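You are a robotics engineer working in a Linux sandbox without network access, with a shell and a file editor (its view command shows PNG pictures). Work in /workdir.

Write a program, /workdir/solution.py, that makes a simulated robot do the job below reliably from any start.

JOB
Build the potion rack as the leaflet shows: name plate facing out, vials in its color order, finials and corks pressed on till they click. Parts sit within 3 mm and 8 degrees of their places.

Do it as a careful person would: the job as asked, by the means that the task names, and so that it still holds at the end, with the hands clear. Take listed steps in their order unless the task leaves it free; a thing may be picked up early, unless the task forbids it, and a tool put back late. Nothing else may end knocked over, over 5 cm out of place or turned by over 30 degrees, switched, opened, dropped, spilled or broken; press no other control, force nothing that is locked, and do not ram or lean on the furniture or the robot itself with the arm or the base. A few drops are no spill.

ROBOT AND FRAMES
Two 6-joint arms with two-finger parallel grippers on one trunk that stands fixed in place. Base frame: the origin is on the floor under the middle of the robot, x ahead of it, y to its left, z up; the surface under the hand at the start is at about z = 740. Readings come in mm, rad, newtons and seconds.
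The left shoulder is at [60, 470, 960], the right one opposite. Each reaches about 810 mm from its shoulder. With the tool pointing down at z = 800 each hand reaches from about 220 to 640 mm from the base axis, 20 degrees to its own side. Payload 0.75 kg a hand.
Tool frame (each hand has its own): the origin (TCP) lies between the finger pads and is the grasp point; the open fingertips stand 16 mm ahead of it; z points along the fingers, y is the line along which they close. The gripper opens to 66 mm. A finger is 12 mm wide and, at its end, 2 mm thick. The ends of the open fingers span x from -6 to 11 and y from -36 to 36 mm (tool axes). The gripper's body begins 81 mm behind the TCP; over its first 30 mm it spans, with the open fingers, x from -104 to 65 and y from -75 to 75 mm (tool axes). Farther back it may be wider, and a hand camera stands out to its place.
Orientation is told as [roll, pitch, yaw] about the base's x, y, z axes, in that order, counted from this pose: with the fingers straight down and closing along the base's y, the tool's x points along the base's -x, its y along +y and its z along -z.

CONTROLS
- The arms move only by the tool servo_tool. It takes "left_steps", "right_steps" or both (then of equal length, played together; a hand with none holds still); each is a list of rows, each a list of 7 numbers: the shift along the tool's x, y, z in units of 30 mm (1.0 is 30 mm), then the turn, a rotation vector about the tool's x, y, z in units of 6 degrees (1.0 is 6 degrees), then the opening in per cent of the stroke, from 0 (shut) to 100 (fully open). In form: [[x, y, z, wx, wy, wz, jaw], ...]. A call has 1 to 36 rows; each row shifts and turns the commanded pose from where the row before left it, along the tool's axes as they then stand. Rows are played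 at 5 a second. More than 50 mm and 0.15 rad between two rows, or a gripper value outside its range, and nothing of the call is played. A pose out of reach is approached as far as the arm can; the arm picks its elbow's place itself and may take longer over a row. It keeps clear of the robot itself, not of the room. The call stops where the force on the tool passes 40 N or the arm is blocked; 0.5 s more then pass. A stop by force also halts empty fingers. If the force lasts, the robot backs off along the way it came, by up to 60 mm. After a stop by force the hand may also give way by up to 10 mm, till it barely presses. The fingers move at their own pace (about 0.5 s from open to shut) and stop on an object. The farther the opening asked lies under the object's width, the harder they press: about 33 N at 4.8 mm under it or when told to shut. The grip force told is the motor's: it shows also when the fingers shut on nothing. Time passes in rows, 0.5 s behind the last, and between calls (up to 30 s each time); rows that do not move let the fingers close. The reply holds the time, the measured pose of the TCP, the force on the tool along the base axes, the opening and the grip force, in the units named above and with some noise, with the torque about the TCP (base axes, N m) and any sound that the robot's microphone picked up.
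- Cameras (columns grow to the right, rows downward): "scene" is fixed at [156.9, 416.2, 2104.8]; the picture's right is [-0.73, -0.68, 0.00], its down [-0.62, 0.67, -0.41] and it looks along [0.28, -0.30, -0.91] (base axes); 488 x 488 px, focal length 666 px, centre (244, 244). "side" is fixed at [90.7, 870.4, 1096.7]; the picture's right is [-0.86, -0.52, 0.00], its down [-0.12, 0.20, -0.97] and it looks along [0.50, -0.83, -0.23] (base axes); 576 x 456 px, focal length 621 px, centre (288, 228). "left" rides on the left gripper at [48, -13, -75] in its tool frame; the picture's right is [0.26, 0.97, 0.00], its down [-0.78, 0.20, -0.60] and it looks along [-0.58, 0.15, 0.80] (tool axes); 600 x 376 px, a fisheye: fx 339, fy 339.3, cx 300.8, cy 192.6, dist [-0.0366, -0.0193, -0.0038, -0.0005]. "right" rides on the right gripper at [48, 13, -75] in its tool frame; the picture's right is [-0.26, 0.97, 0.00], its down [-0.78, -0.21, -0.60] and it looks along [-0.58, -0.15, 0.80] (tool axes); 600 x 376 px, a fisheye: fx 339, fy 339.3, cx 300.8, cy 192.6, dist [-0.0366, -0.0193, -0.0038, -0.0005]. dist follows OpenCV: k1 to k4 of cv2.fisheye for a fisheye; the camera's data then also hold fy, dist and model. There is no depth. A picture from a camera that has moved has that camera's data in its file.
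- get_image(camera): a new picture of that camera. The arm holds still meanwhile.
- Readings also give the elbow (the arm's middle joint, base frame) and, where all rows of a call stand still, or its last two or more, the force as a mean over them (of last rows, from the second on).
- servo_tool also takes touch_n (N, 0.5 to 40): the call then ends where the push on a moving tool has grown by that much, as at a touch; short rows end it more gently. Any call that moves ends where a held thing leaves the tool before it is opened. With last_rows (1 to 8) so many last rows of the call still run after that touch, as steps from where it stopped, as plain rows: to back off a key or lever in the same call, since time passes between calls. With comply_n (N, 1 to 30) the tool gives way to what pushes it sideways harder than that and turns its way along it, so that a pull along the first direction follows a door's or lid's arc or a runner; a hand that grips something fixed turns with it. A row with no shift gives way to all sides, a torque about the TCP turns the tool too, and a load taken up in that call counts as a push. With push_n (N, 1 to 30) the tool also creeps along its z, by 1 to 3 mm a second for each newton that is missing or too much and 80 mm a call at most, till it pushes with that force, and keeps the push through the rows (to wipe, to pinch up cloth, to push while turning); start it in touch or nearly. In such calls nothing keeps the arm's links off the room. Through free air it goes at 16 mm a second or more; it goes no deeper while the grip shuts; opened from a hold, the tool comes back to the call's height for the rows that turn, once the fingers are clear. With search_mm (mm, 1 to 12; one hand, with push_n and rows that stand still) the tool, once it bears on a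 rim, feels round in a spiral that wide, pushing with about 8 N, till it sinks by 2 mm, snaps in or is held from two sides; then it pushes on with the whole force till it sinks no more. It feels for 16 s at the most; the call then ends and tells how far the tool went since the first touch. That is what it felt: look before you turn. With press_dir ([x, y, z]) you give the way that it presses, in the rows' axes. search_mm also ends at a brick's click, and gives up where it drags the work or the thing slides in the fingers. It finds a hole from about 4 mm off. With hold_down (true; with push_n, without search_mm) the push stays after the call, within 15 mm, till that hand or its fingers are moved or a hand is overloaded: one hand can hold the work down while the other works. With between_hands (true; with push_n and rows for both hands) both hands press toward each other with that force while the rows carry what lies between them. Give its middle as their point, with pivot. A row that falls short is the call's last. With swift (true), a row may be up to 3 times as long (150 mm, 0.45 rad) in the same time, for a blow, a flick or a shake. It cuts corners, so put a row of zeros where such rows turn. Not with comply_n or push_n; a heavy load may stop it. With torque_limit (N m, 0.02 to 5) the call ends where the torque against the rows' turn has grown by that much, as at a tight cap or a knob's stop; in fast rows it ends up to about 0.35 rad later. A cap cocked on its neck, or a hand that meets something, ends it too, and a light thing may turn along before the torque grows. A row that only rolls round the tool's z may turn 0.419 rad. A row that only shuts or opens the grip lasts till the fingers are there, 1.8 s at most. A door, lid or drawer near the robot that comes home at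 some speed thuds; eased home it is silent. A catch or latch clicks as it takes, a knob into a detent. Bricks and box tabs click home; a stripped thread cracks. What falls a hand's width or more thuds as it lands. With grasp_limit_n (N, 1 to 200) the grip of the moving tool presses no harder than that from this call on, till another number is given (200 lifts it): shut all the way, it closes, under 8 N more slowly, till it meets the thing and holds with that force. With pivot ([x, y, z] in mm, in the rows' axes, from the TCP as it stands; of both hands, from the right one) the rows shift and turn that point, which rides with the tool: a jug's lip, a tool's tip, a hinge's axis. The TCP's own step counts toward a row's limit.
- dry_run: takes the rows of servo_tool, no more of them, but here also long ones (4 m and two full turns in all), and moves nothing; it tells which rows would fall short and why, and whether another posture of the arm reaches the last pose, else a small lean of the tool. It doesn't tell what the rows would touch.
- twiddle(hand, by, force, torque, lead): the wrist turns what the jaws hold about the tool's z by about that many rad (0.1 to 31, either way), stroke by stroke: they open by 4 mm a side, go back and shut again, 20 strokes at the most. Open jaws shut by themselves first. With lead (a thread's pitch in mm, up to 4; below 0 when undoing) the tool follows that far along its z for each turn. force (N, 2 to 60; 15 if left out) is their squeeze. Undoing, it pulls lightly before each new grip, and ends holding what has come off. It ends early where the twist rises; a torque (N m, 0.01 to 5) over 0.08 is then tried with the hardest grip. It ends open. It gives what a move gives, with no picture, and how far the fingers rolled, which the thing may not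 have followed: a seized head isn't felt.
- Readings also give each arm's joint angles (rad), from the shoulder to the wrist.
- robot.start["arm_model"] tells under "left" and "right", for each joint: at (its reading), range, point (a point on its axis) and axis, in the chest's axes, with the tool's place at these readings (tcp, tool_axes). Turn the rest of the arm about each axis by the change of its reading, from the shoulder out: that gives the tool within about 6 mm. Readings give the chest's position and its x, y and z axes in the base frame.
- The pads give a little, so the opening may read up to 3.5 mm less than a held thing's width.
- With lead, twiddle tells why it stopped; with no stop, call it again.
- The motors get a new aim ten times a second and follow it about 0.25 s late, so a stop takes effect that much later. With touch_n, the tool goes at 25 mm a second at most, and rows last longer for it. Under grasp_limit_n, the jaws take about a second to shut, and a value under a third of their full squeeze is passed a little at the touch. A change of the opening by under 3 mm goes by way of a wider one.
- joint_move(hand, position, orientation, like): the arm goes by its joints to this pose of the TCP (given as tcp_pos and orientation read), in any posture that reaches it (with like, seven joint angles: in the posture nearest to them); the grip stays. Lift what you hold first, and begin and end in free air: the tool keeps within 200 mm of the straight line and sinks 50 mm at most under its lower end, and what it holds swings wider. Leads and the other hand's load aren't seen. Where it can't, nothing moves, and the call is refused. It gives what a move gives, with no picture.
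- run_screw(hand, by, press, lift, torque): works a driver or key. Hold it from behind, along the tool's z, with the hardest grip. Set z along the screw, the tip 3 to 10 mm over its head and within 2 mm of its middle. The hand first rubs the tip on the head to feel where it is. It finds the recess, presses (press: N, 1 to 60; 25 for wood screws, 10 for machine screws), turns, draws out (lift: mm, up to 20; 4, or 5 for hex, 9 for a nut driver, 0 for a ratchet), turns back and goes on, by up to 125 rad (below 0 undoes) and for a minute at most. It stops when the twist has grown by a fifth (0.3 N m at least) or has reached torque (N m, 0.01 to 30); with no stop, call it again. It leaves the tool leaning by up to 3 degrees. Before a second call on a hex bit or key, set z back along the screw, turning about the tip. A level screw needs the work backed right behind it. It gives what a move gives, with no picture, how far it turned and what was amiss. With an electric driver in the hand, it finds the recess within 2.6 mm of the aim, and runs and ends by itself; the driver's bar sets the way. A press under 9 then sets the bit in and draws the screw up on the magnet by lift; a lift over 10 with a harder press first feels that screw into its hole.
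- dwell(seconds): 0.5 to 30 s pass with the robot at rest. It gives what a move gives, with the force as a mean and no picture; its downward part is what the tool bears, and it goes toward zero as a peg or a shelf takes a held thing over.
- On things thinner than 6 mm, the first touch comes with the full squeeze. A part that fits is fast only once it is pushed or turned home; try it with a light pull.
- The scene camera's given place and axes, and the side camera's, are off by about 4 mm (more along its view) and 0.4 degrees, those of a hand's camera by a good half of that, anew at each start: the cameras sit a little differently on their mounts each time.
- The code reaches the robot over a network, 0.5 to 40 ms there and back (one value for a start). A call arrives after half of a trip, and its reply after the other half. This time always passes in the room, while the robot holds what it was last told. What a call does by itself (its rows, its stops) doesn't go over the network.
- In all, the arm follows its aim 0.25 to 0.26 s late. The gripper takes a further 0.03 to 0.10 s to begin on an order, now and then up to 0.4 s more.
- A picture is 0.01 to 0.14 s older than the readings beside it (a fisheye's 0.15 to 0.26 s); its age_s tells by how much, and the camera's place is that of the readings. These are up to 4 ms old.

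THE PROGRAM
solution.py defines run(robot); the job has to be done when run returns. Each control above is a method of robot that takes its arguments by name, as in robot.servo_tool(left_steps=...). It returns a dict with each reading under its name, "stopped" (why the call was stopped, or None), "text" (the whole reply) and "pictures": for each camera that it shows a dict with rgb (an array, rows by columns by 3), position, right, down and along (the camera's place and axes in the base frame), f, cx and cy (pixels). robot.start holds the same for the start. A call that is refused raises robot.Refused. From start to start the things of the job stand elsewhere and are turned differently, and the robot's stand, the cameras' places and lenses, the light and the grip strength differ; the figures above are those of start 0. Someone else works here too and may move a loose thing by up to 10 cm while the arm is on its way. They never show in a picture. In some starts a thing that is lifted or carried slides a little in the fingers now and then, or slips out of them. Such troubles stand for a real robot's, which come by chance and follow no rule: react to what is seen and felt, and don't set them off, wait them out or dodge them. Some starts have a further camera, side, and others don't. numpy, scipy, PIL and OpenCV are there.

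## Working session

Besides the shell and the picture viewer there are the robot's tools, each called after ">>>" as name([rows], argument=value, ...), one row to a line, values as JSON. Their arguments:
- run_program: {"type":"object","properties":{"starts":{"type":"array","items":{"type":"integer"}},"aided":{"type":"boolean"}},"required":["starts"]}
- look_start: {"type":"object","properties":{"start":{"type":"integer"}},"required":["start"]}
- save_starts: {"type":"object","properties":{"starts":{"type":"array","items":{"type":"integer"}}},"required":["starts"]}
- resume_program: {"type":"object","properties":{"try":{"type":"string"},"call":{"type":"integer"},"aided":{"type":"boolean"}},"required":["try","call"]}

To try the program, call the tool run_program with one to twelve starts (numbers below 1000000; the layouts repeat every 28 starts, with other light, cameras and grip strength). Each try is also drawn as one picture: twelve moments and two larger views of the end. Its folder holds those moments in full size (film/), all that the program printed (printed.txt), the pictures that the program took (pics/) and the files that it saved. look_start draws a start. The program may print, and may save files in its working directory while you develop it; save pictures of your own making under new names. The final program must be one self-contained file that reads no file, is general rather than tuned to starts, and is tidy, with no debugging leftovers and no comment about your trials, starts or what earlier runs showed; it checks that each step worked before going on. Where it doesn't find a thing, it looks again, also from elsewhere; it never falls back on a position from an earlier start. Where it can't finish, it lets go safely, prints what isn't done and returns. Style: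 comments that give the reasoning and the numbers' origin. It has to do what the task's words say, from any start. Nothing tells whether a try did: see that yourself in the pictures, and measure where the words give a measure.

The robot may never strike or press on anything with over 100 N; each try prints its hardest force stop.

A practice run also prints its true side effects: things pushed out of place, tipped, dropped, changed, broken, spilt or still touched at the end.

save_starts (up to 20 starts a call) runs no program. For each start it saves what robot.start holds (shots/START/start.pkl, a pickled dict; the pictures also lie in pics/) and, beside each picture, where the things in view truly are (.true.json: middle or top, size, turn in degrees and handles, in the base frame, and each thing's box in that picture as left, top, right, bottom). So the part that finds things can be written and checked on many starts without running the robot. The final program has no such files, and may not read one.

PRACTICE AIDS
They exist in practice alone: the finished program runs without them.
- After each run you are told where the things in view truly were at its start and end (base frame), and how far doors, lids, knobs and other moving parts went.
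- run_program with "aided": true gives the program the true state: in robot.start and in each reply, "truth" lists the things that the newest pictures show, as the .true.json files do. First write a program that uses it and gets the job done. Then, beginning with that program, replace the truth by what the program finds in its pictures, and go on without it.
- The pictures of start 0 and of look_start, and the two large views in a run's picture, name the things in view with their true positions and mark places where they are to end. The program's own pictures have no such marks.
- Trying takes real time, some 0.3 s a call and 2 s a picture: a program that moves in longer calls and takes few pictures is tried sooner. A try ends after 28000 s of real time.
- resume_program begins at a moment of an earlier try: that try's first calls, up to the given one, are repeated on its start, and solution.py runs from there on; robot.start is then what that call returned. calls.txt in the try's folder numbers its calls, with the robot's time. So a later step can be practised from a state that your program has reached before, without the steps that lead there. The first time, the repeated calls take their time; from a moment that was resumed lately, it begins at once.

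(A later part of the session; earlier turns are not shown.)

```bash
cd /workdir; cat src/35_find.py
```

```text
# ---------------------------------------------------------------------------------------------
# Finding loose parts by their colours
# ---------------------------------------------------------------------------------------------

class Colours:
    """A view at half its resolution, to weigh where it shows a material that nothing known explains."""

    def __init__(self, view):
        self.tints = tint(cv2.resize(view.rgb, None, fx=0.5, fy=0.5, interpolation=cv2.INTER_AREA))
        self.rays = view.rays(np.indices(self.tints.shape[:2])[::-1].reshape(2, -1).T * 2 + 0.5).astype(np.float32)
        self.eye, self.own, self.known = view.eye, view.own, {}

    def likelihood(self, material):
        if material not in self.known:
            self.known[material] = material.likelihood(self.tints)
        return self.known[material]

    def drawn(self, thing):
        """The pixels that show a thing, how far it is there, and whether dark (a shaded side, a hole)."""
        if thing not in self.known:
            depth, colour, _ = trace([thing], self.eye, self.rays)
            pixels = np.nonzero(np.isfinite(depth))[0]
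            dark = (colour[pixels].sum(1) < 260) & isinstance(thing.looks[0], Block)
            self.known[thing] = pixels, depth[pixels].astype(np.float32), dark
        return self.known[thing]

    def evidence(self, material, things):
        """Per pixel: +1 for the material to -1 against it, and the distance to the known things."""
        materials = [CLUTTER, *(thing.material for thing in (*things, *self.own))]
        layers = np.zeros((3, len(self.rays)), np.float32) + np.float32([[5000], [0], [0]])
        for index, (pixels, depth, dark) in enumerate(map(self.drawn, (*things, *self.own)), 1):
            front = depth < layers[0, pixels]
            layers[:, pixels[front]] = depth[front], dark[front], np.full(front.sum(), index)
        depth, dark, which = layers.reshape(3, *self.tints.shape[:2])
        which = which.astype(int)
        shown = {m: np.array([n is m for n in materials], np.float32)[which] for m in materials}
        shown[DARK_WOOD] = np.maximum(shown.get(DARK_WOOD, 0), dark)
        known = sum(cv2.dilate(where, np.ones((3, 3))) * self.likelihood(m) for m, where in shown.items())
        other = sum(0.15 * self.likelihood(m) for m in (CLUTTER, *POTIONS.values()) if m is not material)
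        own = self.likelihood(material)
        own, known, other = np.array([own, known, other]) / (own + known + other)
        # At a thing's border the colours mix; such pixels speak neither for it nor against it.
        value = own - known - other * (1 - cv2.dilate(own, np.ones((3, 3))))
        # The leaflet has the kit's own colours printed on it.
        return np.dstack([np.minimum(value, 1 - 0.8 * shown.get(PAPER, 0)), cv2.erode(depth, np.ones((2, 2)))])


@functools.cache
def outlines(shape, count=60):
    """For each 6 degrees between a lathe's axis and the eye: points that evenly cover its outline,
    with the eye towards +x, and that outline's area."""
    middle, size = shape.corners.mean(0), norm(np.ptp(shape.corners, axis=0))
    scatter = (np.outer(np.arange(4000), (0.754878, 0.569840)) % 1 - 0.5) * size
    points, areas = [], []
    for R in map(rot_y, np.arange(0, 181, 6) * DEG):
        eye = middle + 2000 * R[:, 2]
        rays = unit(middle + scatter @ R[:, :2].T - eye)
        depth = shape.hit(eye, rays, UP)[0]
        hits = np.nonzero(np.isfinite(depth))[0]
        points.append(eye + rays[hits[:count]] * depth[hits[:count], None])
        areas.append(size ** 2 * len(hits) / len(rays))
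    return np.array(points), np.array(areas)


def resting_height(part, centres, axes, middle):
    """The height of a round part's point `middle` when the part is let down onto the fixtures."""
    z, r = part.shapes[0].profile[1:-1].T
    rims = centres[..., None, :] + (z - middle[2])[:, None] * axes[..., None, :]
    return centres[..., 2] + (ground(rims) + r * norm(axes[..., None, :2]) - rims[..., 2]).max(-1)


class Hunt:
    """Looks for one kind of round part in some views, in front of the known things."""

    def __init__(self, part, views, things):
        self.part, self.things = part, things
        self.views = [(view, view.colours.evidence(part.material, things)) for view in views]
        self.look = part.looks[0]
        self.middle = self.look.corners.mean(0)

    @staticmethod
    def weigh(view, evidence, points):
        """The evidence at these points, and its weight: none where hidden, less from afar."""
        pixels, distance = view.project(points), norm(points - view.eye)
        value, depth = np.moveaxis(interpolate(evidence, (pixels - 0.5) / 2), -1, 0)
        return value, (view.inside(pixels) & (depth > distance - 8)) * np.minimum((250 / distance) ** 2, 1.5)

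    def support(self, centres, axes, views=None):
        """For each pose: the area (mm^2) that speaks for it less that against it, and the sum of both."""
        points, areas = outlines(self.look)
        total = np.zeros((2, len(centres)))
        for view, evidence in views or self.views:
            sight = unit(view.eye - centres)
            index = np.arccos(np.clip((sight * axes).sum(1), -1, 1)) / (6 * DEG)
            side = unit(np.cross(axes, sight) + 1e-9)
            frames = np.stack([np.cross(side, axes), side, axes], 1)
            value, weight = self.weigh(view, evidence,
                                       centres[:, None] + (points[np.rint(index).astype(int)] - self.middle) @ frames)
            total += np.interp(index, np.arange(len(areas)), areas) * (np.array([value, abs(value)]) * weight).mean(2)
        return total

    def agreement(self, thing):
        """From +1, where all that is seen of the thing has its colour, to -1; and how many views' worth is seen."""
        gain, seen = self.support(apply(thing.T, [self.middle]), thing.axis[None])[:, 0]
        return gain / (seen + 1e-9), seen / outlines(self.look)[1].mean()

    def seeds(self, count, around=None, within=np.inf):
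        """The most promising places, on the ground or (for tall parts) a little over it."""
        places = np.stack(np.meshgrid(np.arange(TABLE_EDGE, 300, 4), np.arange(-520, 521, 4), indexing='ij'), -1)
        scores, layers = [], [np.dstack([places, ground(places) + h]) for h in {12, max(12, self.middle[2])}]
        for points in layers:
            value, weight = np.moveaxis([self.weigh(*view, points) for view in self.views], 1, 0)
            scores.append(cv2.GaussianBlur((value * weight).sum(0) / (weight.sum(0) + 0.4), (0, 0), 1))
        score, points = np.max(scores, 0), np.choose(np.argmax(scores, 0)[..., None], layers)
        score[norm(places - (0 if around is None else around[:2])) > within] = -1
        peaks = (score == cv2.dilate(score, np.ones((7, 7)))) & (score > 0)
        points = points[peaks][np.argsort(-score[peaks])]
        return points[np.min([thing.distance(points) for thing in self.things], 0) > 2][:count]

    def pose_near(self, seed):
        """The best pose near a place, with its score: chains of random steps climb from several guesses.
        The first chain stays upright and the second on its head."""
        rng, length = np.random.default_rng(0), np.ptp(self.look.corners[:, 2])
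        views = sorted(self.views, key=lambda view: -self.weigh(*view, seed + 15 * np.eye(3))[1].sum())[:6]

        def score(centres, axes):
            """Lifts the poses out of the ground. One that floats counts for less: it has to lie on some part."""
            rest = resting_height(self.part, centres, axes, self.middle)
            centres[..., 2] = np.maximum(centres[..., 2], rest - 0.5)
            gain, seen = self.support(centres.reshape(-1, 3), axes.reshape(-1, 3), views).reshape(2, *rest.shape)
            # A slanting pose bends to the picture's flaws, so it has to be clearly better than a standing one.
            return gain - seen * (0.04 * np.clip(centres[..., 2] - rest - 1, 0, 6) + 0.06 * (axes[..., 2] < 1))

        axes = unit(rng.standard_normal((400, 3)) * (1, 1, 0.6))
        centres = seed + axes * rng.uniform(-0.4, 0.4, (400, 1)) * length + rng.normal(0, 2.5, (400, 3))
        centres[::2, 2] = TABLE_Z
        best = np.argsort(-score(centres, axes))[:5]
        centres, axes = np.vstack([seed, seed, centres[best]]), np.vstack([UP, -UP, axes[best]])
        for turn, size in enumerate(np.geomspace(4, 0.4, 12)):
            noise = rng.standard_normal((2, len(axes), 24, 3)) * size * np.linspace(0, 1.3, 24)[:, None]
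            trials, leans = centres[:, None] + noise[0], unit(axes[:, None] + noise[1] * 2.5 / length)
            trials[:2, :, 2], leans[:2] = TABLE_Z, np.array([[UP], [-UP]])
            scores = score(trials, leans)
            pick = np.arange(len(axes)), scores.argmax(1)
            centres, axes, scores = trials[pick], leans[pick], scores[pick]
            if turn == 4:       # the worst free chain goes on from the best one, end for end
                worst, top = 2 + scores[2:].argmin(), 2 + scores[2:].argmax()
                centres[worst], axes[worst] = centres[top], -axes[top]
        scores[1] += 0.05 * abs(scores[1]) if self.part.kind == 'cork' else -np.inf
        k = scores.argmax()
        R = turn_onto(UP, axes[k])
        thing = self.part.at(pose(centres[k] + 0.5 * (k < 2) * UP - R @ self.middle, R))
        return scores[k], self.neck_up(thing) if thing.kind in POTIONS and k > 1 else thing

    def neck_up(self, vial):
        """The potion looks the same from both ends. The clear neck is the end that is higher,
        that isn't inside something else, and that shows greener than what lies beside it."""
        other = vial.at(vial.T @ pose(2 * self.middle, rot_y(np.pi)))
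        votes = []
        for thing in (vial, other):
            neck, sums = apply(thing.T, np.outer(np.linspace(72, 86, 8), UP)), np.zeros(2)
            for view, evidence in self.views:
                side = unit(np.cross(thing.axis, view.eye - neck[0]))
                points = neck[:, None] + np.outer((-19, -16, -7, -3, 3, 7, 16, 19), side)
                warmth = tint(view.sample(view.project(points)))[..., 0]
                weight = self.weigh(view, evidence, points)[1].min() * norm(np.cross(thing.axis, unit(view.eye - neck[0])))
                beside = [np.median(warmth[:, :2]), np.median(warmth[:, 6:])]
                if abs(beside[0] - beside[1]) < 0.04:
                    sums += weight * np.array([np.clip(np.mean(beside) - np.median(warmth[:, 2:6]), -0.05, 0.08), 1])
            room = min(t.distance(neck).min() for t in self.things)
            votes.append(sums[0] / (sums[1] + 0.5) / 0.02 + 6 * thing.axis[2] + 0.4 * min(room - 5, 0))
        return (vial, other)[np.argmax(votes)]


def sharpened(thing, views, things):
    """The thing with its pose fitted to the edges in the views; one that stands stays standing."""
    stands = abs(thing.axis[2]) > 0.9999
    fit = Fit(views, [thing], things, thing.centre,
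              spread((1.5, 1.5, 0), 0) if stands else spread(1.2, 1.5 / thing.radius))
    return thing.at(fit.M @ thing.T) if fit.share > 0.4 else thing


def find_parts(wanted, views, things, around=None, within=np.inf):
    """As many of the wanted round parts as the views clearly show, besides the known things."""
    found = []
    for part, count in collections.Counter(wanted).items():
        hunt = Hunt(part, views, [*things, *found])
        guesses = sorted(map(hunt.pose_near, hunt.seeds(count + 2, around, within)), key=lambda guess: -guess[0])
        for _, thing in guesses:
            # What is taken explains its pixels, so that they can't count for a second guess.
            agreement, seen = hunt.agreement(thing)
            apart = all(t.distance(thing.centre) > 3 for t in hunt.things)
            if count and apart and agreement > 0.2 and seen > 0.5:
                near = sorted(views, key=lambda view: -Hunt.weigh(view, dict(hunt.views)[view], thing.centre[None])[1])
                found.append(sharpened(thing, near[:3], hunt.things))
                hunt, count = Hunt(part, views, [*things, *found]), count - 1
    return found


def find_leaflet(views):
    """The leaflet's pose: its margin is white, and the table just in front of it and beside it is not."""
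    rim = np.array([(0, y, 3) for y in range(-200, 201, 20)]
                   + [(0, y, z) for y in (-206, 206) for z in range(10, 200, 15)], float)
    beyond = np.where(rim[:, 2:] > 5, rim * (1, 219 / 206, 1), rim - (8, 0, 4))
    rng, best = np.random.default_rng(0), np.zeros((1, 3))
    maps = [(view, view.colours.evidence(PAPER, [*FIXTURES, *BASKETS])) for view in views]
    for size in np.geomspace(1, 0.03, 9):
        trials = best[rng.integers(0, len(best), 500)] + size * rng.standard_normal((500, 3)) * (30, 50, 8 * DEG)
        poses = [motion(np.r_[x, y, 0, 0, 0, yaw], LEAFLET.T[:3, 3]) @ LEAFLET.T for x, y, yaw in trials]
        score = 0
        for sign, points in ((1, rim), (-1, beyond)):
            points = np.array([apply(T, points) for T in poses])
            for view in maps:
                value, weight = Hunt.weigh(*view, points)
                score += sign * (value * (weight > 0)).sum(1)
        best = trials[np.argsort(-score)[:15]]
    return LEAFLET.at(poses[score.argmax()])
```

```bash
cd /workdir; cat src/40_arm.py
```

```text
# ---------------------------------------------------------------------------------------------
# An arm. Its joints: turn about the upright, shoulder, elbow, forearm roll, wrist bend, wrist roll.
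# ---------------------------------------------------------------------------------------------

# Link lengths from robot.start['arm_model']; the upper arm is cranked by 60 mm.
UPPER_ARM, CRANK, FOREARM, HAND = np.hypot(300, 60), np.arctan2(60, 300), 300.0, 199.7
# The joint ranges less a reserve for corrections. They also keep the elbow and the wrist from
# coming straight, where a small move of the tool takes a large move of the joints.
LOWEST = np.array([-2.0, -1.2, 0.38, -2.6, 0.22, -2.9])
HIGHEST = np.array([2.0, 1.19, 2.75, 2.6, 2.05, 2.9])
FINGERS_DOWN = np.diag([-1.0, 1.0, -1.0])
FULL_OPENING = 66.0


def links(q):
    """The elbow, the wrist and the tool's pose, from the shoulder."""
    q = np.moveaxis(q, -1, 0)
    plane = rot_z(q[0])
    elbow = (plane @ rot_y(q[1] + CRANK))[..., 2] * UPPER_ARM
    forearm = plane @ rot_y(q[1] + q[2])
    wrist = elbow + forearm[..., 2] * FOREARM
    R = forearm @ rot_z(q[3]) @ rot_y(q[4]) @ rot_z(q[5])
    return elbow, wrist, pose(wrist + R[..., 2] * HAND, R)


def joints_for(T):
    """The joints that give the tool this pose, or the stretched arm where it is out of reach."""
    wrist = T[..., :3, 3] - T[..., :3, 2] * HAND
    turn = np.arctan2(wrist[..., 1], wrist[..., 0])
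    bend = np.arccos(np.clip((norm(wrist) ** 2 - UPPER_ARM ** 2 - FOREARM ** 2) / (2 * UPPER_ARM * FOREARM), -1, 1))
    lean = (np.arctan2(norm(wrist[..., :2]), wrist[..., 2])
            - np.arctan2(FOREARM * np.sin(bend), UPPER_ARM + FOREARM * np.cos(bend)))
    M = (rot_z(turn) @ rot_y(lean + bend)).swapaxes(-1, -2) @ T[..., :3, :3]
    return np.stack([turn, lean - CRANK, bend + CRANK, np.arctan2(M[..., 1, 2], M[..., 0, 2]),
                     np.arccos(np.clip(M[..., 2, 2], -1, 1)), np.arctan2(M[..., 2, 1], -M[..., 2, 0])], -1)


def reserve(q):
    """How far the joints are inside their ranges."""
    return np.minimum(q - LOWEST, HIGHEST - q).min(-1)


def pointing(heading, tilt):
    """The tool's axes with the fingers tilted from straight down towards a heading, the camera behind them."""
    return rot_z(heading) @ rot_y(-tilt) @ FINGERS_DOWN


def lead(q, direction):
    """How far the command stands ahead of a joint that has just moved in that direction (+1, -1).

    Measured on slow ramps. Friction and sag grow with the load, so with the reach of the wrist.
    """
    far = (norm(links(q)[1][:2]) - 390) / 170
    forward = np.array([0.1, 0.5 - 0.35 * max(far, -0.3), 0.4 + 0.15 * far, 0.15, 0.15, 0.2])
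    backward = np.array([0.1, 0.9 + 0.85 * max(far, -0.7), 0.4 - 0.2 * far, 0.15, 0.15, 0.2])
    return DEG * ((forward - backward) + direction * (forward + backward)) / 2


# A joint at rest breaks free this much beyond its lead, and then jumps by about as much.
STICK = DEG * np.array([0.15, 0.3, 0.3, 0.3, 0.3, 0.3])
# N mm for each rad that the command lies beyond a blocked joint; measured by pressing on the mat.
STIFFNESS = 1000 * np.array([350, 290, 360, 70, 68, 25])


class Setback(Exception):
    """Something went otherwise than planned, so that the step has to be taken up anew."""


def slopes_of(function, x):
    """How the pose that a function gives changes with each of its arguments."""
    here = function(x)
    return np.array([difference(function(x + 1e-5 * e), here) / 1e-5 for e in np.eye(len(x))]).T


class Arm:
    """Moves one arm, and learns from its camera where its tool truly is.

    The readings are off as if each joint had an offset and the shoulder stood elsewhere. `errors`
    holds these (6 and 3 numbers), the camera's error on its mount (6) and what is left over in
    the present posture (6). A Kalman filter refines them with each picture of the board.
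    """
    MOUNT, LEFT_OVER = slice(9, 15), slice(15, 21)
    LEFT_OVER_SPREAD = spread(0.6, 0.2 * DEG)

    def __init__(self, robot, side, base):
        self.robot, self.side, self.base, self.other = robot, side, base, None
        self.sign = 1 if side == 'left' else -1
        self.shoulder = np.add(robot.start['chest position'], robot.start['arm_model'][side]['point'][1])
        self.note(robot.start)
        self.aim, self.jaw, self.load = self.q.copy(), self.opening, None
        self.nominal_mount = inverse(self.read) @ View(robot.start['pictures'][side]).T
        self.errors = np.zeros(21)
        self.doubt = np.diag(np.r_[[2.2 * DEG] * 6, 10, 10, 6, [2.5] * 3, [0.3 * DEG] * 3, [0] * 6] ** 2)
        self.doubt[self.LEFT_OVER, self.LEFT_OVER] = self.LEFT_OVER_SPREAD
        self.looked_from = self.q

    def note(self, reply):
        R = Rotation.from_euler('xyz', reply[self.side + '_orientation']).as_matrix() @ FINGERS_DOWN
        self.read = pose(reply[self.side + '_tcp_pos'], R)
        self.q = joints_for(shifted(self.read, -self.shoulder))
        self.opening, self.reply = reply[self.side + '_width'], reply

    # Where things truly are

    def tool(self, q=None, errors=None):
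        """The tool's true pose in the world at the joint readings q."""
        q, e = self.q if q is None else q, self.errors if errors is None else errors
        return self.base @ shifted(links(q + e[:6])[2], self.shoulder + e[6:9]) @ motion(e[self.LEFT_OVER], 0 * UP)

    def joints(self, T):
        """The joint readings at which the tool truly has the pose T."""
        e = self.errors
        T = inverse(self.base) @ T @ inverse(motion(e[self.LEFT_OVER], 0 * UP))
        return joints_for(shifted(T, -self.shoulder - e[6:9])) - e[:6]

    def limbs(self, q):
        """Shoulder, elbow and wrist in the world."""
        elbow, wrist, _ = links(q + self.errors[:6])
        return apply(self.base, self.shoulder + np.stack([0 * elbow, elbow, wrist], -2))

    @property
    def held(self):
        """The load where it is in the world; `load` itself has its pose in the tool's frame."""
        return self.load.at(self.tool() @ self.load.T)

    @property
    def things(self):
        """The arm as it stands, with its load."""
        bones = [LIMB.at(pose(a, turn_onto(UP, unit(b - a)))) for a, b in itertools.pairwise(self.limbs(self.q))]
        return [hand(round(self.opening)).at(self.tool()), *bones] + ([self.held] if self.load else [])

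    def mount(self, errors):
        return motion(errors[self.MOUNT], self.nominal_mount[:3, 3]) @ self.nominal_mount

    def learn(self, camera, view, movers, scenery):
        """Fit things of known pose in the view, and correct the errors that `camera` depends on."""
        J = slopes_of(camera, self.errors)
        cov = J @ self.doubt @ J.T
        cov = (cov + cov.T) / 2
        fit = Fit([view], movers, scenery, view.eye, cov)
        fit.good = fit.share > 0.5 and fit.count * fit.share ** 2 > 22
        if fit.good:
            seen, before = inverse(fit.M) @ view.T, self.errors
            for _ in range(3):
                J = slopes_of(camera, self.errors)
                gain = self.doubt @ J.T @ np.linalg.inv(J @ self.doubt @ J.T)
                self.errors = before + gain @ (difference(seen, camera(self.errors)) + J @ (self.errors - before))
            # Half of the information only: the sizes of the things are a little off as well.
            self.doubt = np.linalg.inv(np.linalg.inv(self.doubt) + J.T @ fit.info @ J / 2)
        return fit

    def look(self, scenery):
        """A picture from this hand, set right in the world by the fixtures that it shows."""
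        view = View(self.robot.get_image(camera=self.side)['pictures'][self.side])
        q = joints_for(shifted(view.T @ inverse(self.nominal_mount), -self.shoulder))
        keep = np.ones(21)
        keep[self.LEFT_OVER] = np.exp(-0.02 - norm(q - self.looked_from) / 0.4)
        self.errors, self.doubt, self.looked_from = keep * self.errors, np.outer(keep, keep) * self.doubt, q
        self.doubt[self.LEFT_OVER, self.LEFT_OVER] += (1 - keep[-1] ** 2) * self.LEFT_OVER_SPREAD

        def camera(errors):
            return self.tool(q, errors) @ self.mount(errors)

        def set_right():
            own = [fingers(self.opening)] + ([self.load] if self.load else [])
            view.T, view.own = camera(self.errors), [t.at(self.tool(q) @ t.T) for t in own]

        set_right()
        view.balance([*FIXTURES, *scenery])
        view.fit = self.learn(camera, view, FIXTURES, scenery)
        set_right()
        return view

    def learn_mount(self, view):
        """The fingers in the picture tell how the camera sits on the hand."""
        view = view.moved(self.mount(self.errors) @ inverse(view.T))
        view.own = []
        return self.learn(self.mount, view, [fingers(self.opening)], [])

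    # Moving

    def play(self, aims, jaw=None, **options):
        """Send the commanded joints as rows."""
        self.jaw = self.jaw if jaw is None else jaw
        rows, ends = [], []
        for aim in aims:
            last = ends[-1] if ends else self.aim
            step = difference(links(aim)[2], links(last)[2])
            pieces = int(max(norm(step[:3]) / 42, norm(step[3:]) / 0.13)) + 1      # under the row limits
            for a, b in itertools.pairwise(np.linspace(last, aim, pieces + 1)):
                step = inverse(links(a)[2]) @ links(b)[2]
                rows.append([*(step[:3, 3] / 30).tolist(), *(rot_vector(step[:3, :3]) / (6 * DEG)).tolist(),
                             float(np.clip(100 * self.jaw / FULL_OPENING, 0, 100))])
                ends.append(b)
        for first in range(0, len(rows), 36):
            self.note(self.robot.servo_tool(**{self.side + '_steps': rows[first:first + 36]}, **options))
            self.other.note(self.reply)         # a resting arm creeps, by a few mm in all
            self.aim = ends[first:first + 36][-1]
            if self.reply['stopped']:
                self.aim = self.q.copy()        # a stop puts the command on the reading
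                raise Setback(f"the {self.side} arm stopped: {self.reply['stopped']}")

    def follow(self, path, jaw=None, speed=36.0, **options):
        """Go through a path of joint readings, at up to `speed` mm a row, easing in and out."""
        path, start = np.array([self.q, *path]), self.q
        steps = np.array([difference(links(b)[2], links(a)[2]) for a, b in itertools.pairwise(path)])
        turns = np.maximum(norm(steps[:, 3:]), 0.7 * abs(np.diff(path, axis=0)).max(1))
        length = np.r_[0, np.cumsum(np.maximum(norm(steps[:, :3]), 300 * turns) / speed + 1e-9)]
        count = int(length[-1] + 2.5)
        pace = np.minimum(np.minimum(np.arange(count) + 0.7, np.arange(count)[::-1] + 0.4), 2)
        at = np.cumsum(pace) / pace.sum() * length[-1]
        targets = np.array([np.interp(at, length, column) for column in path.T]).T
        # A joint that is to move gets its lead at once, so that all start together.
        ahead, aims = self.aim - self.q, []
        coming = np.r_[targets[1:], targets[-1:]] - np.r_[[self.q], targets[:-1]]
        for q, change in zip(targets, coming):
            ahead = np.where(abs(change) > 0.05 * DEG, lead(q, np.sign(change)), ahead)
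            aims.append(q + ahead)
        self.play(aims + aims[-1:], jaw, **options)
        self.find_aim(self.q - start)

    def find_aim(self, moved):
        """The command can't be read, but in free air it lies within the friction of the reading."""
        ahead = np.clip(self.aim - self.q, lead(self.q, -1) - STICK, lead(self.q, 1) + STICK)
        self.aim = self.q + np.where(abs(moved) > DEG, (ahead + lead(self.q, np.sign(moved))) / 2, ahead)

    def line(self, T, start=None):
        """The joints along the straight way to the pose T."""
        start = self.tool() if start is None else start
        step = difference(T, start)
        count = int(max(norm(step[:3]) / 8, norm(step[3:]) / 0.05)) + 1
        return [self.joints(motion(step * k / count, start[:3, 3]) @ start) for k in range(1, count + 1)]

    def slopes(self, point):
        """How a point of the tool shifts and turns with each joint."""
        return slopes_of(lambda q: self.tool(q) @ pose(point), self.q)

    def settle(self, T, point, within, slant=UP, tries=6):
        """Trim the pose till a point of the tool is `within` (3 mm, 3 degrees) of its place, or of
        the slanting line through it.

        Each joint that moves adds a jump of its own, so the fewest and finest joints are used.
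        """
        weigh = np.diag(1 / np.multiply(within, (1, 1, 1, DEG, DEG, DEG)))
        weigh[:2, 2] = -slant[:2] / slant[2] / within[:2]
        for _ in range(tries):
            miss = weigh @ difference(T @ pose(point), self.tool() @ pose(point))
            if abs(miss).max() < 1:
                break
            J = weigh @ self.slopes(point)
            best, change = miss @ miss, None
            for used in itertools.islice(itertools.product((0, 1), repeat=6), 1, None):
                step = np.linalg.lstsq(J * used, miss, rcond=1e-6)[0]
                step = np.sign(step) * np.maximum(abs(step), 0.8 * STICK) * used
                cost = norm(miss - J @ step) ** 2 + norm(norm(J.T) * used * STICK / 2.5) ** 2
                if cost < best:
                    best, change = cost, step
            if change is None:
                break
            # Small steps need the full breakaway lead for a moment.
            aim = np.where(change != 0, self.q + change + lead(self.q, np.sign(change)), self.aim)
            aim = np.where(change * (aim - self.aim) > 0, aim, self.aim + change / 2)
            start = self.q
            self.play([aim, aim])
            self.find_aim(self.q - start)
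        return abs(weigh @ difference(T @ pose(point), self.tool() @ pose(point))).max()

    def feel(self, point, stations):
        """Move a point of the tool through stations (mm aside, mm down, rows), aside by the first
        joint alone and down by the shoulder alone. The other joints stay stuck, and the shoulder
        only ever goes down: so friction, worth 10 N either way, never adds to the push."""
        J, aims, last = self.slopes(point), [], np.zeros(2)
        for *station, rows in stations:
            turns = np.array(station) / (norm(J[:3, 0]), -J[2, 1])
            ahead = lead(self.q, np.r_[np.sign(turns[0] - last[0]), np.ones(5)])[:2]
            aims += [np.r_[self.q[:2] + ahead + turn, self.aim[2:]] for turn in np.linspace(last, turns, rows + 1)[1:]]
            last = turns
        self.play(aims)

    def press(self, T, point, force):
        """Press a point of the tool straight down, at the pose T. Each joint gets the command that
        its share of the load calls for; a command that is merely lower would push outwards as well."""
        q, give = self.joints(T), -force * self.slopes(point)[2] / STIFFNESS
        aim = q + give + lead(q, np.clip(give / (0.3 * DEG), -1, 1))
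        self.play([(self.aim + aim) / 2, aim, aim])

    def relax(self):
        """Take the push off, so that the hand doesn't jump when it lets go."""
        self.play([self.q + lead(self.q, 0)] * 2)

    def grip(self, jaw):
        self.play([self.aim], jaw)
```

```bash
cd /workdir; cat src/50_cell.py src/60_plan.py
```

```text
# ---------------------------------------------------------------------------------------------
# Both arms among the things: room, routes, and where to look from
# ---------------------------------------------------------------------------------------------

WAY_ROOM = 12.0     # kept from all things on the way: a moving hand strays by up to 5 mm
ARM_ROOM = 45.0     # kept from the other arm: nearer, the robot's own guard pushes the two apart
# For the left hand: x, y, z, and heading and tilt in degrees. With their mirror images for the
# right hand, these show each place on and round the board from two sides or more.
SURVEY = [(-180, 100, 960, -15, 0), (-180, 250, 940, -75, 12), (20, 330, 940, -80, 12), (60, 450, 940, -90, 12),
          (-50, 260, 940, 15, 0), (-130, 450, 940, -90, 12), (-250, 330, 940, 0, 0)]
PARK = (-230, 480, 1000, 0, 0)


@functools.cache
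def hand_shell(opening):
    """Points all over the hand, and the room that each needs; the fingertips' place is known best."""
    points = np.vstack([shape.shell(6 if shape.z[1] > 0 else 13) for shape in hand(opening).shapes])
    return points, np.interp(-points[:, 2], (0, 80), (0, 4))


def room(tools, opening, things, far, load=None):
    """For each pose of the tool: the room between the things and the hand with its load, up to `far`."""
    points, need = hand_shell(round(opening))
    if load:
        shell = apply(load.T, load.shapes[0].shell(6))
        points, need = np.vstack([points, shell]), np.r_[need, np.zeros(len(shell))]
    return np.concatenate([np.minimum((gaps(apply(some, points), things, far + 4) - need).min(-1), far)
                           for some in np.array_split(tools, len(tools) // 60 + 1)])


def sight_info(sight):
    """A picture fixes a place across its line of sight only: to 0.2 mm, or worse from over 250 mm."""
    return (np.eye(3) - np.outer(unit(sight), unit(sight))) * (min(250 / norm(sight), 1) / 0.2) ** 2


def mirrored(arm, x, y, z, heading, tilt):
    return pose((x, arm.sign * y, z), pointing(arm.sign * heading * DEG, tilt * DEG))


class Cell:
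    """The arms and what is known of the things: `loose` parts, `built` ones, and `lost` ones,
    which keep the pose where they last were."""

    def __init__(self, robot, base):
        self.robot, self.base = robot, base
        self.arms = [Arm(robot, side, base) for side in ('left', 'right')]
        self.arms[0].other, self.arms[1].other = self.arms[::-1]
        self.furniture = [*BASKETS, TRUNK.at(base)]
        self.loose, self.built, self.lost = [RAIL, PLATE], [], list(ROUND_PARTS)

    def things(self, *without):
        return [t for t in (*FIXTURES, *self.furniture, *self.built, *self.loose) if t not in without]

    def look(self, arm):
        return arm.look([*self.things(*FIXTURES), *arm.other.things])

    # Moving

    def apart(self, arm, q):
        """For each posture: the room between this arm and the other one."""
        things, (_, elbow, wrist) = arm.other.things, np.moveaxis(arm.limbs(q), -2, 0)
        forearm = np.linspace(elbow, wrist, 6, axis=1)
        shell = apply(arm.tool(q), hand_shell(round(FULL_OPENING))[0][::5])
        return np.minimum(gaps(shell, things, 2 * ARM_ROOM).min(1), gaps(forearm, things, 3 * ARM_ROOM).min(1) - 42)

    def route(self, arm, T, opening, descend=True):
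        """Straight up, across by the joints, and straight down, as low as the things allow: what
        slips out of the fingers then falls least. Gives the joints and the room along the way."""
        things, rises, ends = self.things(), np.arange(0, 260, 6.0), []

        def rooms(q):
            return room(arm.tool(q), opening, things, 40, arm.load)

        for end in (arm.tool(), T):
            q = np.clip(arm.joints(shifted(end, rises[:, None] * UP)), LOWEST - 0.08, HIGHEST + 0.02)
            ends.append((q, rooms(q), end[2, 3] + rises))
        tried = None
        for height in np.arange(MAT_Z, 1060, 15):
            tops = [np.argmax((free >= WAY_ROOM) & (z >= height)) for _, free, z in ends]
            if tops == tried:
                continue
            tried, (up, down) = tops, [(q[:top + 1], free[:top + 1]) for (q, free, _), top in zip(ends, tops)]
            across = np.linspace(up[0][-1], down[0][-1], int(abs(up[0][-1] - down[0][-1]).max() / 0.025) + 2)
            across = across, rooms(across)
            if across[1].min() >= WAY_ROOM - 1:
                legs = [up, across] + descend * [(down[0][::-1], down[1][::-1])]
                return [np.concatenate(column) for column in zip(*legs)]
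        return None

    def passes(self, arm, path):
        """Whether the path keeps off the other arm, or at least gets no nearer than it begins."""
        apart = self.apart(arm, path[::2])
        return apart.min() >= min(ARM_ROOM, apart[0] - 3)

    def travel(self, arm, route, jaw):
        path, free = route
        # Slow where it is tight, and a little before: the arm trails its command and cuts corners.
        free = np.min([np.roll(np.r_[free, free[-1:], free[:1]], k) for k in (-1, 0, 1)], 0)[:-2]
        arm.follow(path, jaw, np.clip(4 + 0.8 * free, 7, 36))

    def move(self, arm, T, jaw=None, descend=True):
        """Go to a pose, or with descend=False only to where there is room over it."""
        route = self.route(arm, T, max(arm.opening, jaw or 0), descend)
        if not route:
            raise Setback(f'no way for the {arm.side} hand')
        if not self.passes(arm, route[0]):
            self.park(arm.other)
        self.travel(arm, route, jaw)

    def rise(self, arm, more=0.0):
        """Straight up out of a tight place, and then some more."""
        self.move(arm, shifted(arm.tool(), more * UP), descend=False)

    def park(self, arm):
        route = self.route(arm, mirrored(arm, *PARK), FULL_OPENING)
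        if not route or arm.load:
            raise Setback(f"the {arm.side} hand can't make way")
        self.travel(arm, route, FULL_OPENING)

    # Looking

    def vantage(self, arm, points, doubt, seen=(), distances=(230, 290)):
        """Take the arm to where a picture tells most of the points' place, whose covariance is
        `doubt`. The `seen` thing is the one that they lie on."""
        R = pointing(*np.meshgrid(np.arange(-180, 180, 15) * DEG, np.array([0, 15, 30]) * DEG)).reshape(-1, 3, 3)
        camera, target = turned(R) @ arm.nominal_mount, points.mean(0)
        sight = camera[:, :3, :3] @ unit((0, -0.1, 1))          # over the picture's middle, off the fingers
        q = arm.joints(np.vstack([pose(target - d * sight - camera[:, :3, 3], R) for d in distances]))
        q = np.vstack([arm.q, q[reserve(q) > 0.03]])
        good = room(arm.tool(q), FULL_OPENING, self.things(), 20) >= 20
        q = q[good & (self.apart(arm, q) > ARM_ROOM + 15)]
        blinds = [t for t in (*self.things(), *arm.other.things) if t.kind == 'hand' or t.distance(target) > 1]
        costs = []
        for joints in q:
            camera = arm.tool(joints) @ arm.nominal_mount
            rays, at = points - camera[:3, 3], apply(inverse(camera), target)
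            shown = np.mean(trace(blinds, camera[:3, 3], unit(rays))[0] > norm(rays) - 3)
            shown *= abs(at[0]) < 0.6 * at[2] and -0.4 * at[2] < at[1] < 0.2 * at[2]
            left = np.linalg.inv(np.linalg.inv(doubt) + sight_info(rays.mean(0)) * shown ** 2)
            costs.append(np.log(np.diag(left) @ (1, 1, 0.3)) + 0.25 * abs(joints - arm.q).max() ** 0.5
                         if shown else np.inf)
        for k in np.argsort(costs)[:12]:
            if np.isinf(costs[k]):
                break
            if (q[k] == arm.q).all():
                return True
            route = self.route(arm, arm.tool(q[k]), FULL_OPENING)
            if route and self.passes(arm, route[0]):
                self.travel(arm, route, FULL_OPENING)
                return True
        return False

    def survey(self):
        """Look over the whole place with both hands. This also teaches the arms their errors."""
        views = []
        self.park(self.arms[1])
        for arm in self.arms:
            for k, place in enumerate(SURVEY):
                self.move(arm, mirrored(arm, *place), FULL_OPENING)
                views.append(self.look(arm))
                if k < 3:
                    arm.learn_mount(views[-1])
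        if not any(thing.kind == 'leaflet' for thing in self.furniture):
            scene = View(self.robot.get_image(camera='scene')['pictures']['scene']).moved(self.base)
            scene.balance(FIXTURES)
            self.furniture.append(find_leaflet([*views, scene]))
        self.update(views)

    def search(self, place):
        """Look round a place from three sides."""
        views, info = [], np.eye(3) / 10
        points = np.r_[place[:2], MAT_Z + 25] + circle_samples(0 * UP, 40, 8)[:, :3]
        for arm in sorted(self.arms, key=lambda arm: -arm.sign * place[1]):
            if len(views) < 3 and arm.other.things[0].distance(points).min() < 250:
                self.park(arm.other)
            while len(views) < 3 and self.vantage(arm, points, np.linalg.inv(info), distances=(260, 330)):
                if views and norm(views[-1].eye - apply(arm.tool(), arm.nominal_mount[:3, 3])) < 20:
                    break
                views.append(self.look(arm))
                info += sight_info(points.mean(0) - views[-1].eye)
        if views:
            self.update(views, place, 140)

    def lose(self, part):
        self.loose.remove(part)
        self.lost.append(part)

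    def missing(self, part, views):
        """Whether the views show that a round part is no longer where it was."""
        agreement, seen = Hunt(part, views, self.things(part)).agreement(part)
        return seen > 0.5 and agreement < 0.1

    def update(self, views, around=None, within=np.inf):
        """Strike off the loose parts that the views show to be gone, and look for all that are lost."""
        for part in list(self.loose):
            if part.kind in ROUND and (around is None or norm(part.centre - around) < within) \
                    and self.missing(part, views):
                self.lose(part)
        wanted = [ROUND[part.kind] for part in self.lost if part.kind in ROUND]
        for part in find_parts(wanted, views, self.things(), around, within):
            self.lost.remove(min((p for p in self.lost if p.kind == part.kind),
                                 key=lambda p: norm(p.centre - part.centre)))
            self.loose.append(part)


# ---------------------------------------------------------------------------------------------
# Planning: how to hold a part, and whether to set it down on the way for a better hold
# ---------------------------------------------------------------------------------------------

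PAD = np.array([3.0, 0.0, 9.0])     # the middle of the pads' ends, in the tool's frame
REGRASP = 3.5                       # what setting down and taking anew costs; a tilt of 30 degrees costs 1


class Holds:
    """The ways to hold a kind of part: G are its poses in the tool's frame, `spins` the turns of
    the part that change nothing. `points` are where the pads may lie, each with a cost."""

    def __init__(self, part, width, opening, points, headings, tilts, spins):
        ways = [(pose(PAD) @ inverse(pose(point[:3], pointing(heading * DEG, tilt * DEG))), point[3])
                for point in points for heading in headings for tilt in tilts]
        self.G, self.costs = (np.array(column, float) for column in zip(*ways))
        self.tools = turned(rot_z(np.arange(spins) * 2 * np.pi / spins))[:, None] @ np.linalg.inv(self.G)
        self.width, self.opening = width, opening
        self.costs[room(self.tools[0], opening, [part.at(np.eye(4))], 5) < 0.5] = np.inf


@functools.cache
def holds(kind):
    """Round parts are held at their widest, high enough for the fingertips to clear the seat; the
    jaws come 6 to 7 mm off on each side. The rail is held by a web between two of its holes: the
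    jaws then close along it, so that the hand can tilt outwards, which it must to reach that far."""
    if kind == 'plate':
        return Holds(PLATE, 5.5, 24, [(0, 0, 26, 0)], (90, -90), np.arange(-45, 46, 7.5), 1)
    if kind == 'rail':
        webs = [(0, y, z, abs(y) / 60 + z / 8) for y in (-64.5, -21.5, 21.5, 64.5) for z in (5.5, 9.5)]
        return Holds(RAIL, 15.5, 30, webs, (0,), np.arange(-45, 46, 5), 2)
    width, heights = dict(post=(19.6, [(32, 0)]), finial=(24.2, [(12.5, 0)]), cork=(21.1, [(19.5, 0), (13, 0.5)])).get(
        kind, (26, [(63, 0), (42, 0.5)]))
    return Holds(ROUND[kind], width, width + 13, [(0, 0, *h) for h in heights], (0,), np.arange(-150, 151, 7.5), 24)


def squared(part):
    """A round part's pose, spun so that its y axis is level."""
    if part.kind not in ROUND:
        return part.T
    y = unit(np.cross(UP, part.axis) + (0, 1e-6, 0))
    return pose(part.T[:3, 3], np.c_[np.cross(y, part.axis), y, part.axis])


class Site:
    """A pose of a part. For each arm and hold: the best pose of the tool there, and what it costs."""

    def __init__(self, cell, part, things, seat=None):
        self.part, self.seat, way = part, seat, holds(part.kind)
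        tools = squared(part) @ way.tools
        tilt, roll = np.arccos(np.clip(-tools[..., 2, 2], -1, 1)), np.arcsin(abs(tools[..., 2, 1]))
        q, raised = (np.array([arm.joints(shifted(tools, rise * UP)) for arm in cell.arms]) for rise in (0, 50))
        reserves = np.minimum(reserve(q), reserve(raised) + 0.06)
        # Tilted, the hand sees less of its load. With the elbow nearly straight, fine moves go astray.
        costs = ((tilt / (30 * DEG)) ** 2 + (roll / (15 * DEG)) ** 2 + way.costs / 2
                 + (np.maximum(0.12 - reserves, 0) / 0.1) ** 2
                 + (np.maximum((0.95 if seat else 0.75) - q[..., 2], 0) / (0.15 if seat else 0.2)) ** 2)
        costs[(reserves < 0) | (tilt > 76 * DEG) | (roll > 31 * DEG)] = np.inf
        if seat and part.kind in ROUND:
            costs[..., way.costs > 0] = np.inf        # the lower holds would reach into the rail or round the neck
        possible, free = np.isfinite(costs).any(0), np.zeros(tilt.shape)
        if possible.any():
            free[possible] = room(tools[possible], way.opening, things, 6)
        costs += np.where(free < 1, np.inf, ((6 - free) / 3) ** 2)
        self.costs = costs.min(1).ravel()
        self.tools = tools[costs.argmin(1), np.arange(len(way.G))].reshape(-1, 4, 4)


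def free_spots(things, count=5):
    """The roomiest places on the mat, well apart from one another."""
    places = np.mgrid[-120:131:6, -270:271:6, MAT_Z + 6:MAT_Z + 7].reshape(3, -1).T
    free = gaps(places, [t for t in things if t not in (TABLE_TOP, BOARD, WORK_MAT)], 60.0)
    free -= norm(places[..., :2] - (-100, 0)) / 40          # both hands reach the front of the middle best
    spots = []
    while len(spots) < count and free.max() > 22:
        spots.append(np.r_[places[free.argmax(), :2], MAT_Z])
        free[norm(places - spots[-1]) < 75] = 0
    return spots


def stopovers(cell, part, things, lying):
    """Sites where a round part can be stood on the mat, or laid on it in eight directions."""
    part, sites = ROUND[part.kind], []
    for spot in free_spots(things):
        poses = [pose(spot)]
        if lying:
            rest = pose(spot + part.corners[:, 0].max() * UP)
            poses = [rest @ turned(rot_z(a * DEG) @ rot_y(90 * DEG)) @ pose(-part.middle) for a in range(0, 360, 45)]
        for T in poses:
            others = [t for t in things if t not in (TABLE_TOP, BOARD, WORK_MAT)]
            if gaps(apply(T, part.shapes[0].shell(6)), others).min() > 10:
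                sites.append(Site(cell, part.at(T), things))
                # A post stands on a tenon 7 mm wide, and anything that lies may roll.
                sites[-1].costs += 0.5 if lying else 1.5 * (part.kind == 'post')
    return sites


Leg = collections.namedtuple('Leg', 'cost arm part pick site put')


def first_leg(cell, start, ends, between=()):
    """The first leg of the cheapest way to one of the ends. A leg keeps its arm and its hold; up
    to three sites in between may change them."""
    sites, costs = [*ends, *between], np.array([site.costs for site in (*ends, *between)])
    onward = np.r_[np.zeros(len(ends)), np.full(len(between), np.inf)]
    for _ in range(3):
        by_hold = (costs + onward[:, None]).min(0)
        onward[len(ends):] = REGRASP + (costs[len(ends):] + by_hold).min(1, initial=np.inf)
    total = start.costs + costs + onward[:, None]
    n, k = np.unravel_index(total.argmin(), total.shape)
    return Leg(total[n, k], cell.arms[2 * k // costs.shape[1]], start.part, start.tools[k], sites[n], sites[n].tools[k])


def cheapest(cell, part, seats, without=(), direct=False):
    """The best first leg for a part to one of the seats, as if some things weren't there."""
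    things = cell.things(part, *without)
    start, ends = Site(cell, part, things), [Site(cell, seat.part, things, seat) for seat in seats]
    leg, between = first_leg(cell, start, ends), []
    for lying, worth in ((False, REGRASP + 1), (True, 2 * REGRASP + 2)):
        if part.kind in ROUND and leg.cost > worth and not direct:
            between += stopovers(cell, part, things, lying)
            leg = first_leg(cell, start, ends, between)
    return leg


def clearing(cell, part, seats, cost):
    """A leg that takes another loose part out of the way, if that saves enough of this cost."""
    others = [t for t in cell.loose if t.kind in ROUND and t is not part]
    ideal = cheapest(cell, part, seats, others)
    tools, opening = np.array([ideal.pick, ideal.put]), holds(part.kind).opening
    blockers = [t for t in others if room(tools, opening, [t], 5).min() < 4 or ideal.site.part.distance(t.centre) < 18]
    shadow = [hand(round(opening)).at(shifted(T, -drop * UP)) for T in tools for drop in (0, 40, 80)]
    for blocker in blockers if ideal.cost + 1.5 * REGRASP * len(blockers) < cost else ():
        things = cell.things(blocker)
        ends = stopovers(cell, blocker, [*things, *shadow, ideal.site.part], abs(blocker.axis[2]) < 0.7)
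        leg = ends and first_leg(cell, Site(cell, blocker, things), ends)
        if leg and np.isfinite(leg.cost):
            return leg
    return None


def plan(cell, parts, seats):
    """The next leg on the way of one of these like parts to one of the seats."""
    legs = sorted((cheapest(cell, part, seats, direct=True) for part in parts), key=lambda leg: leg.cost)
    for leg in legs:
        if leg.cost > REGRASP + 1:
            leg = cheapest(cell, leg.part, seats)
        if leg.cost > 2 * REGRASP:
            leg = clearing(cell, leg.part, seats, leg.cost) or leg
        if np.isfinite(leg.cost):
            return leg
    raise Setback(f'no way to bring the {parts[0].kind} to its place')
```

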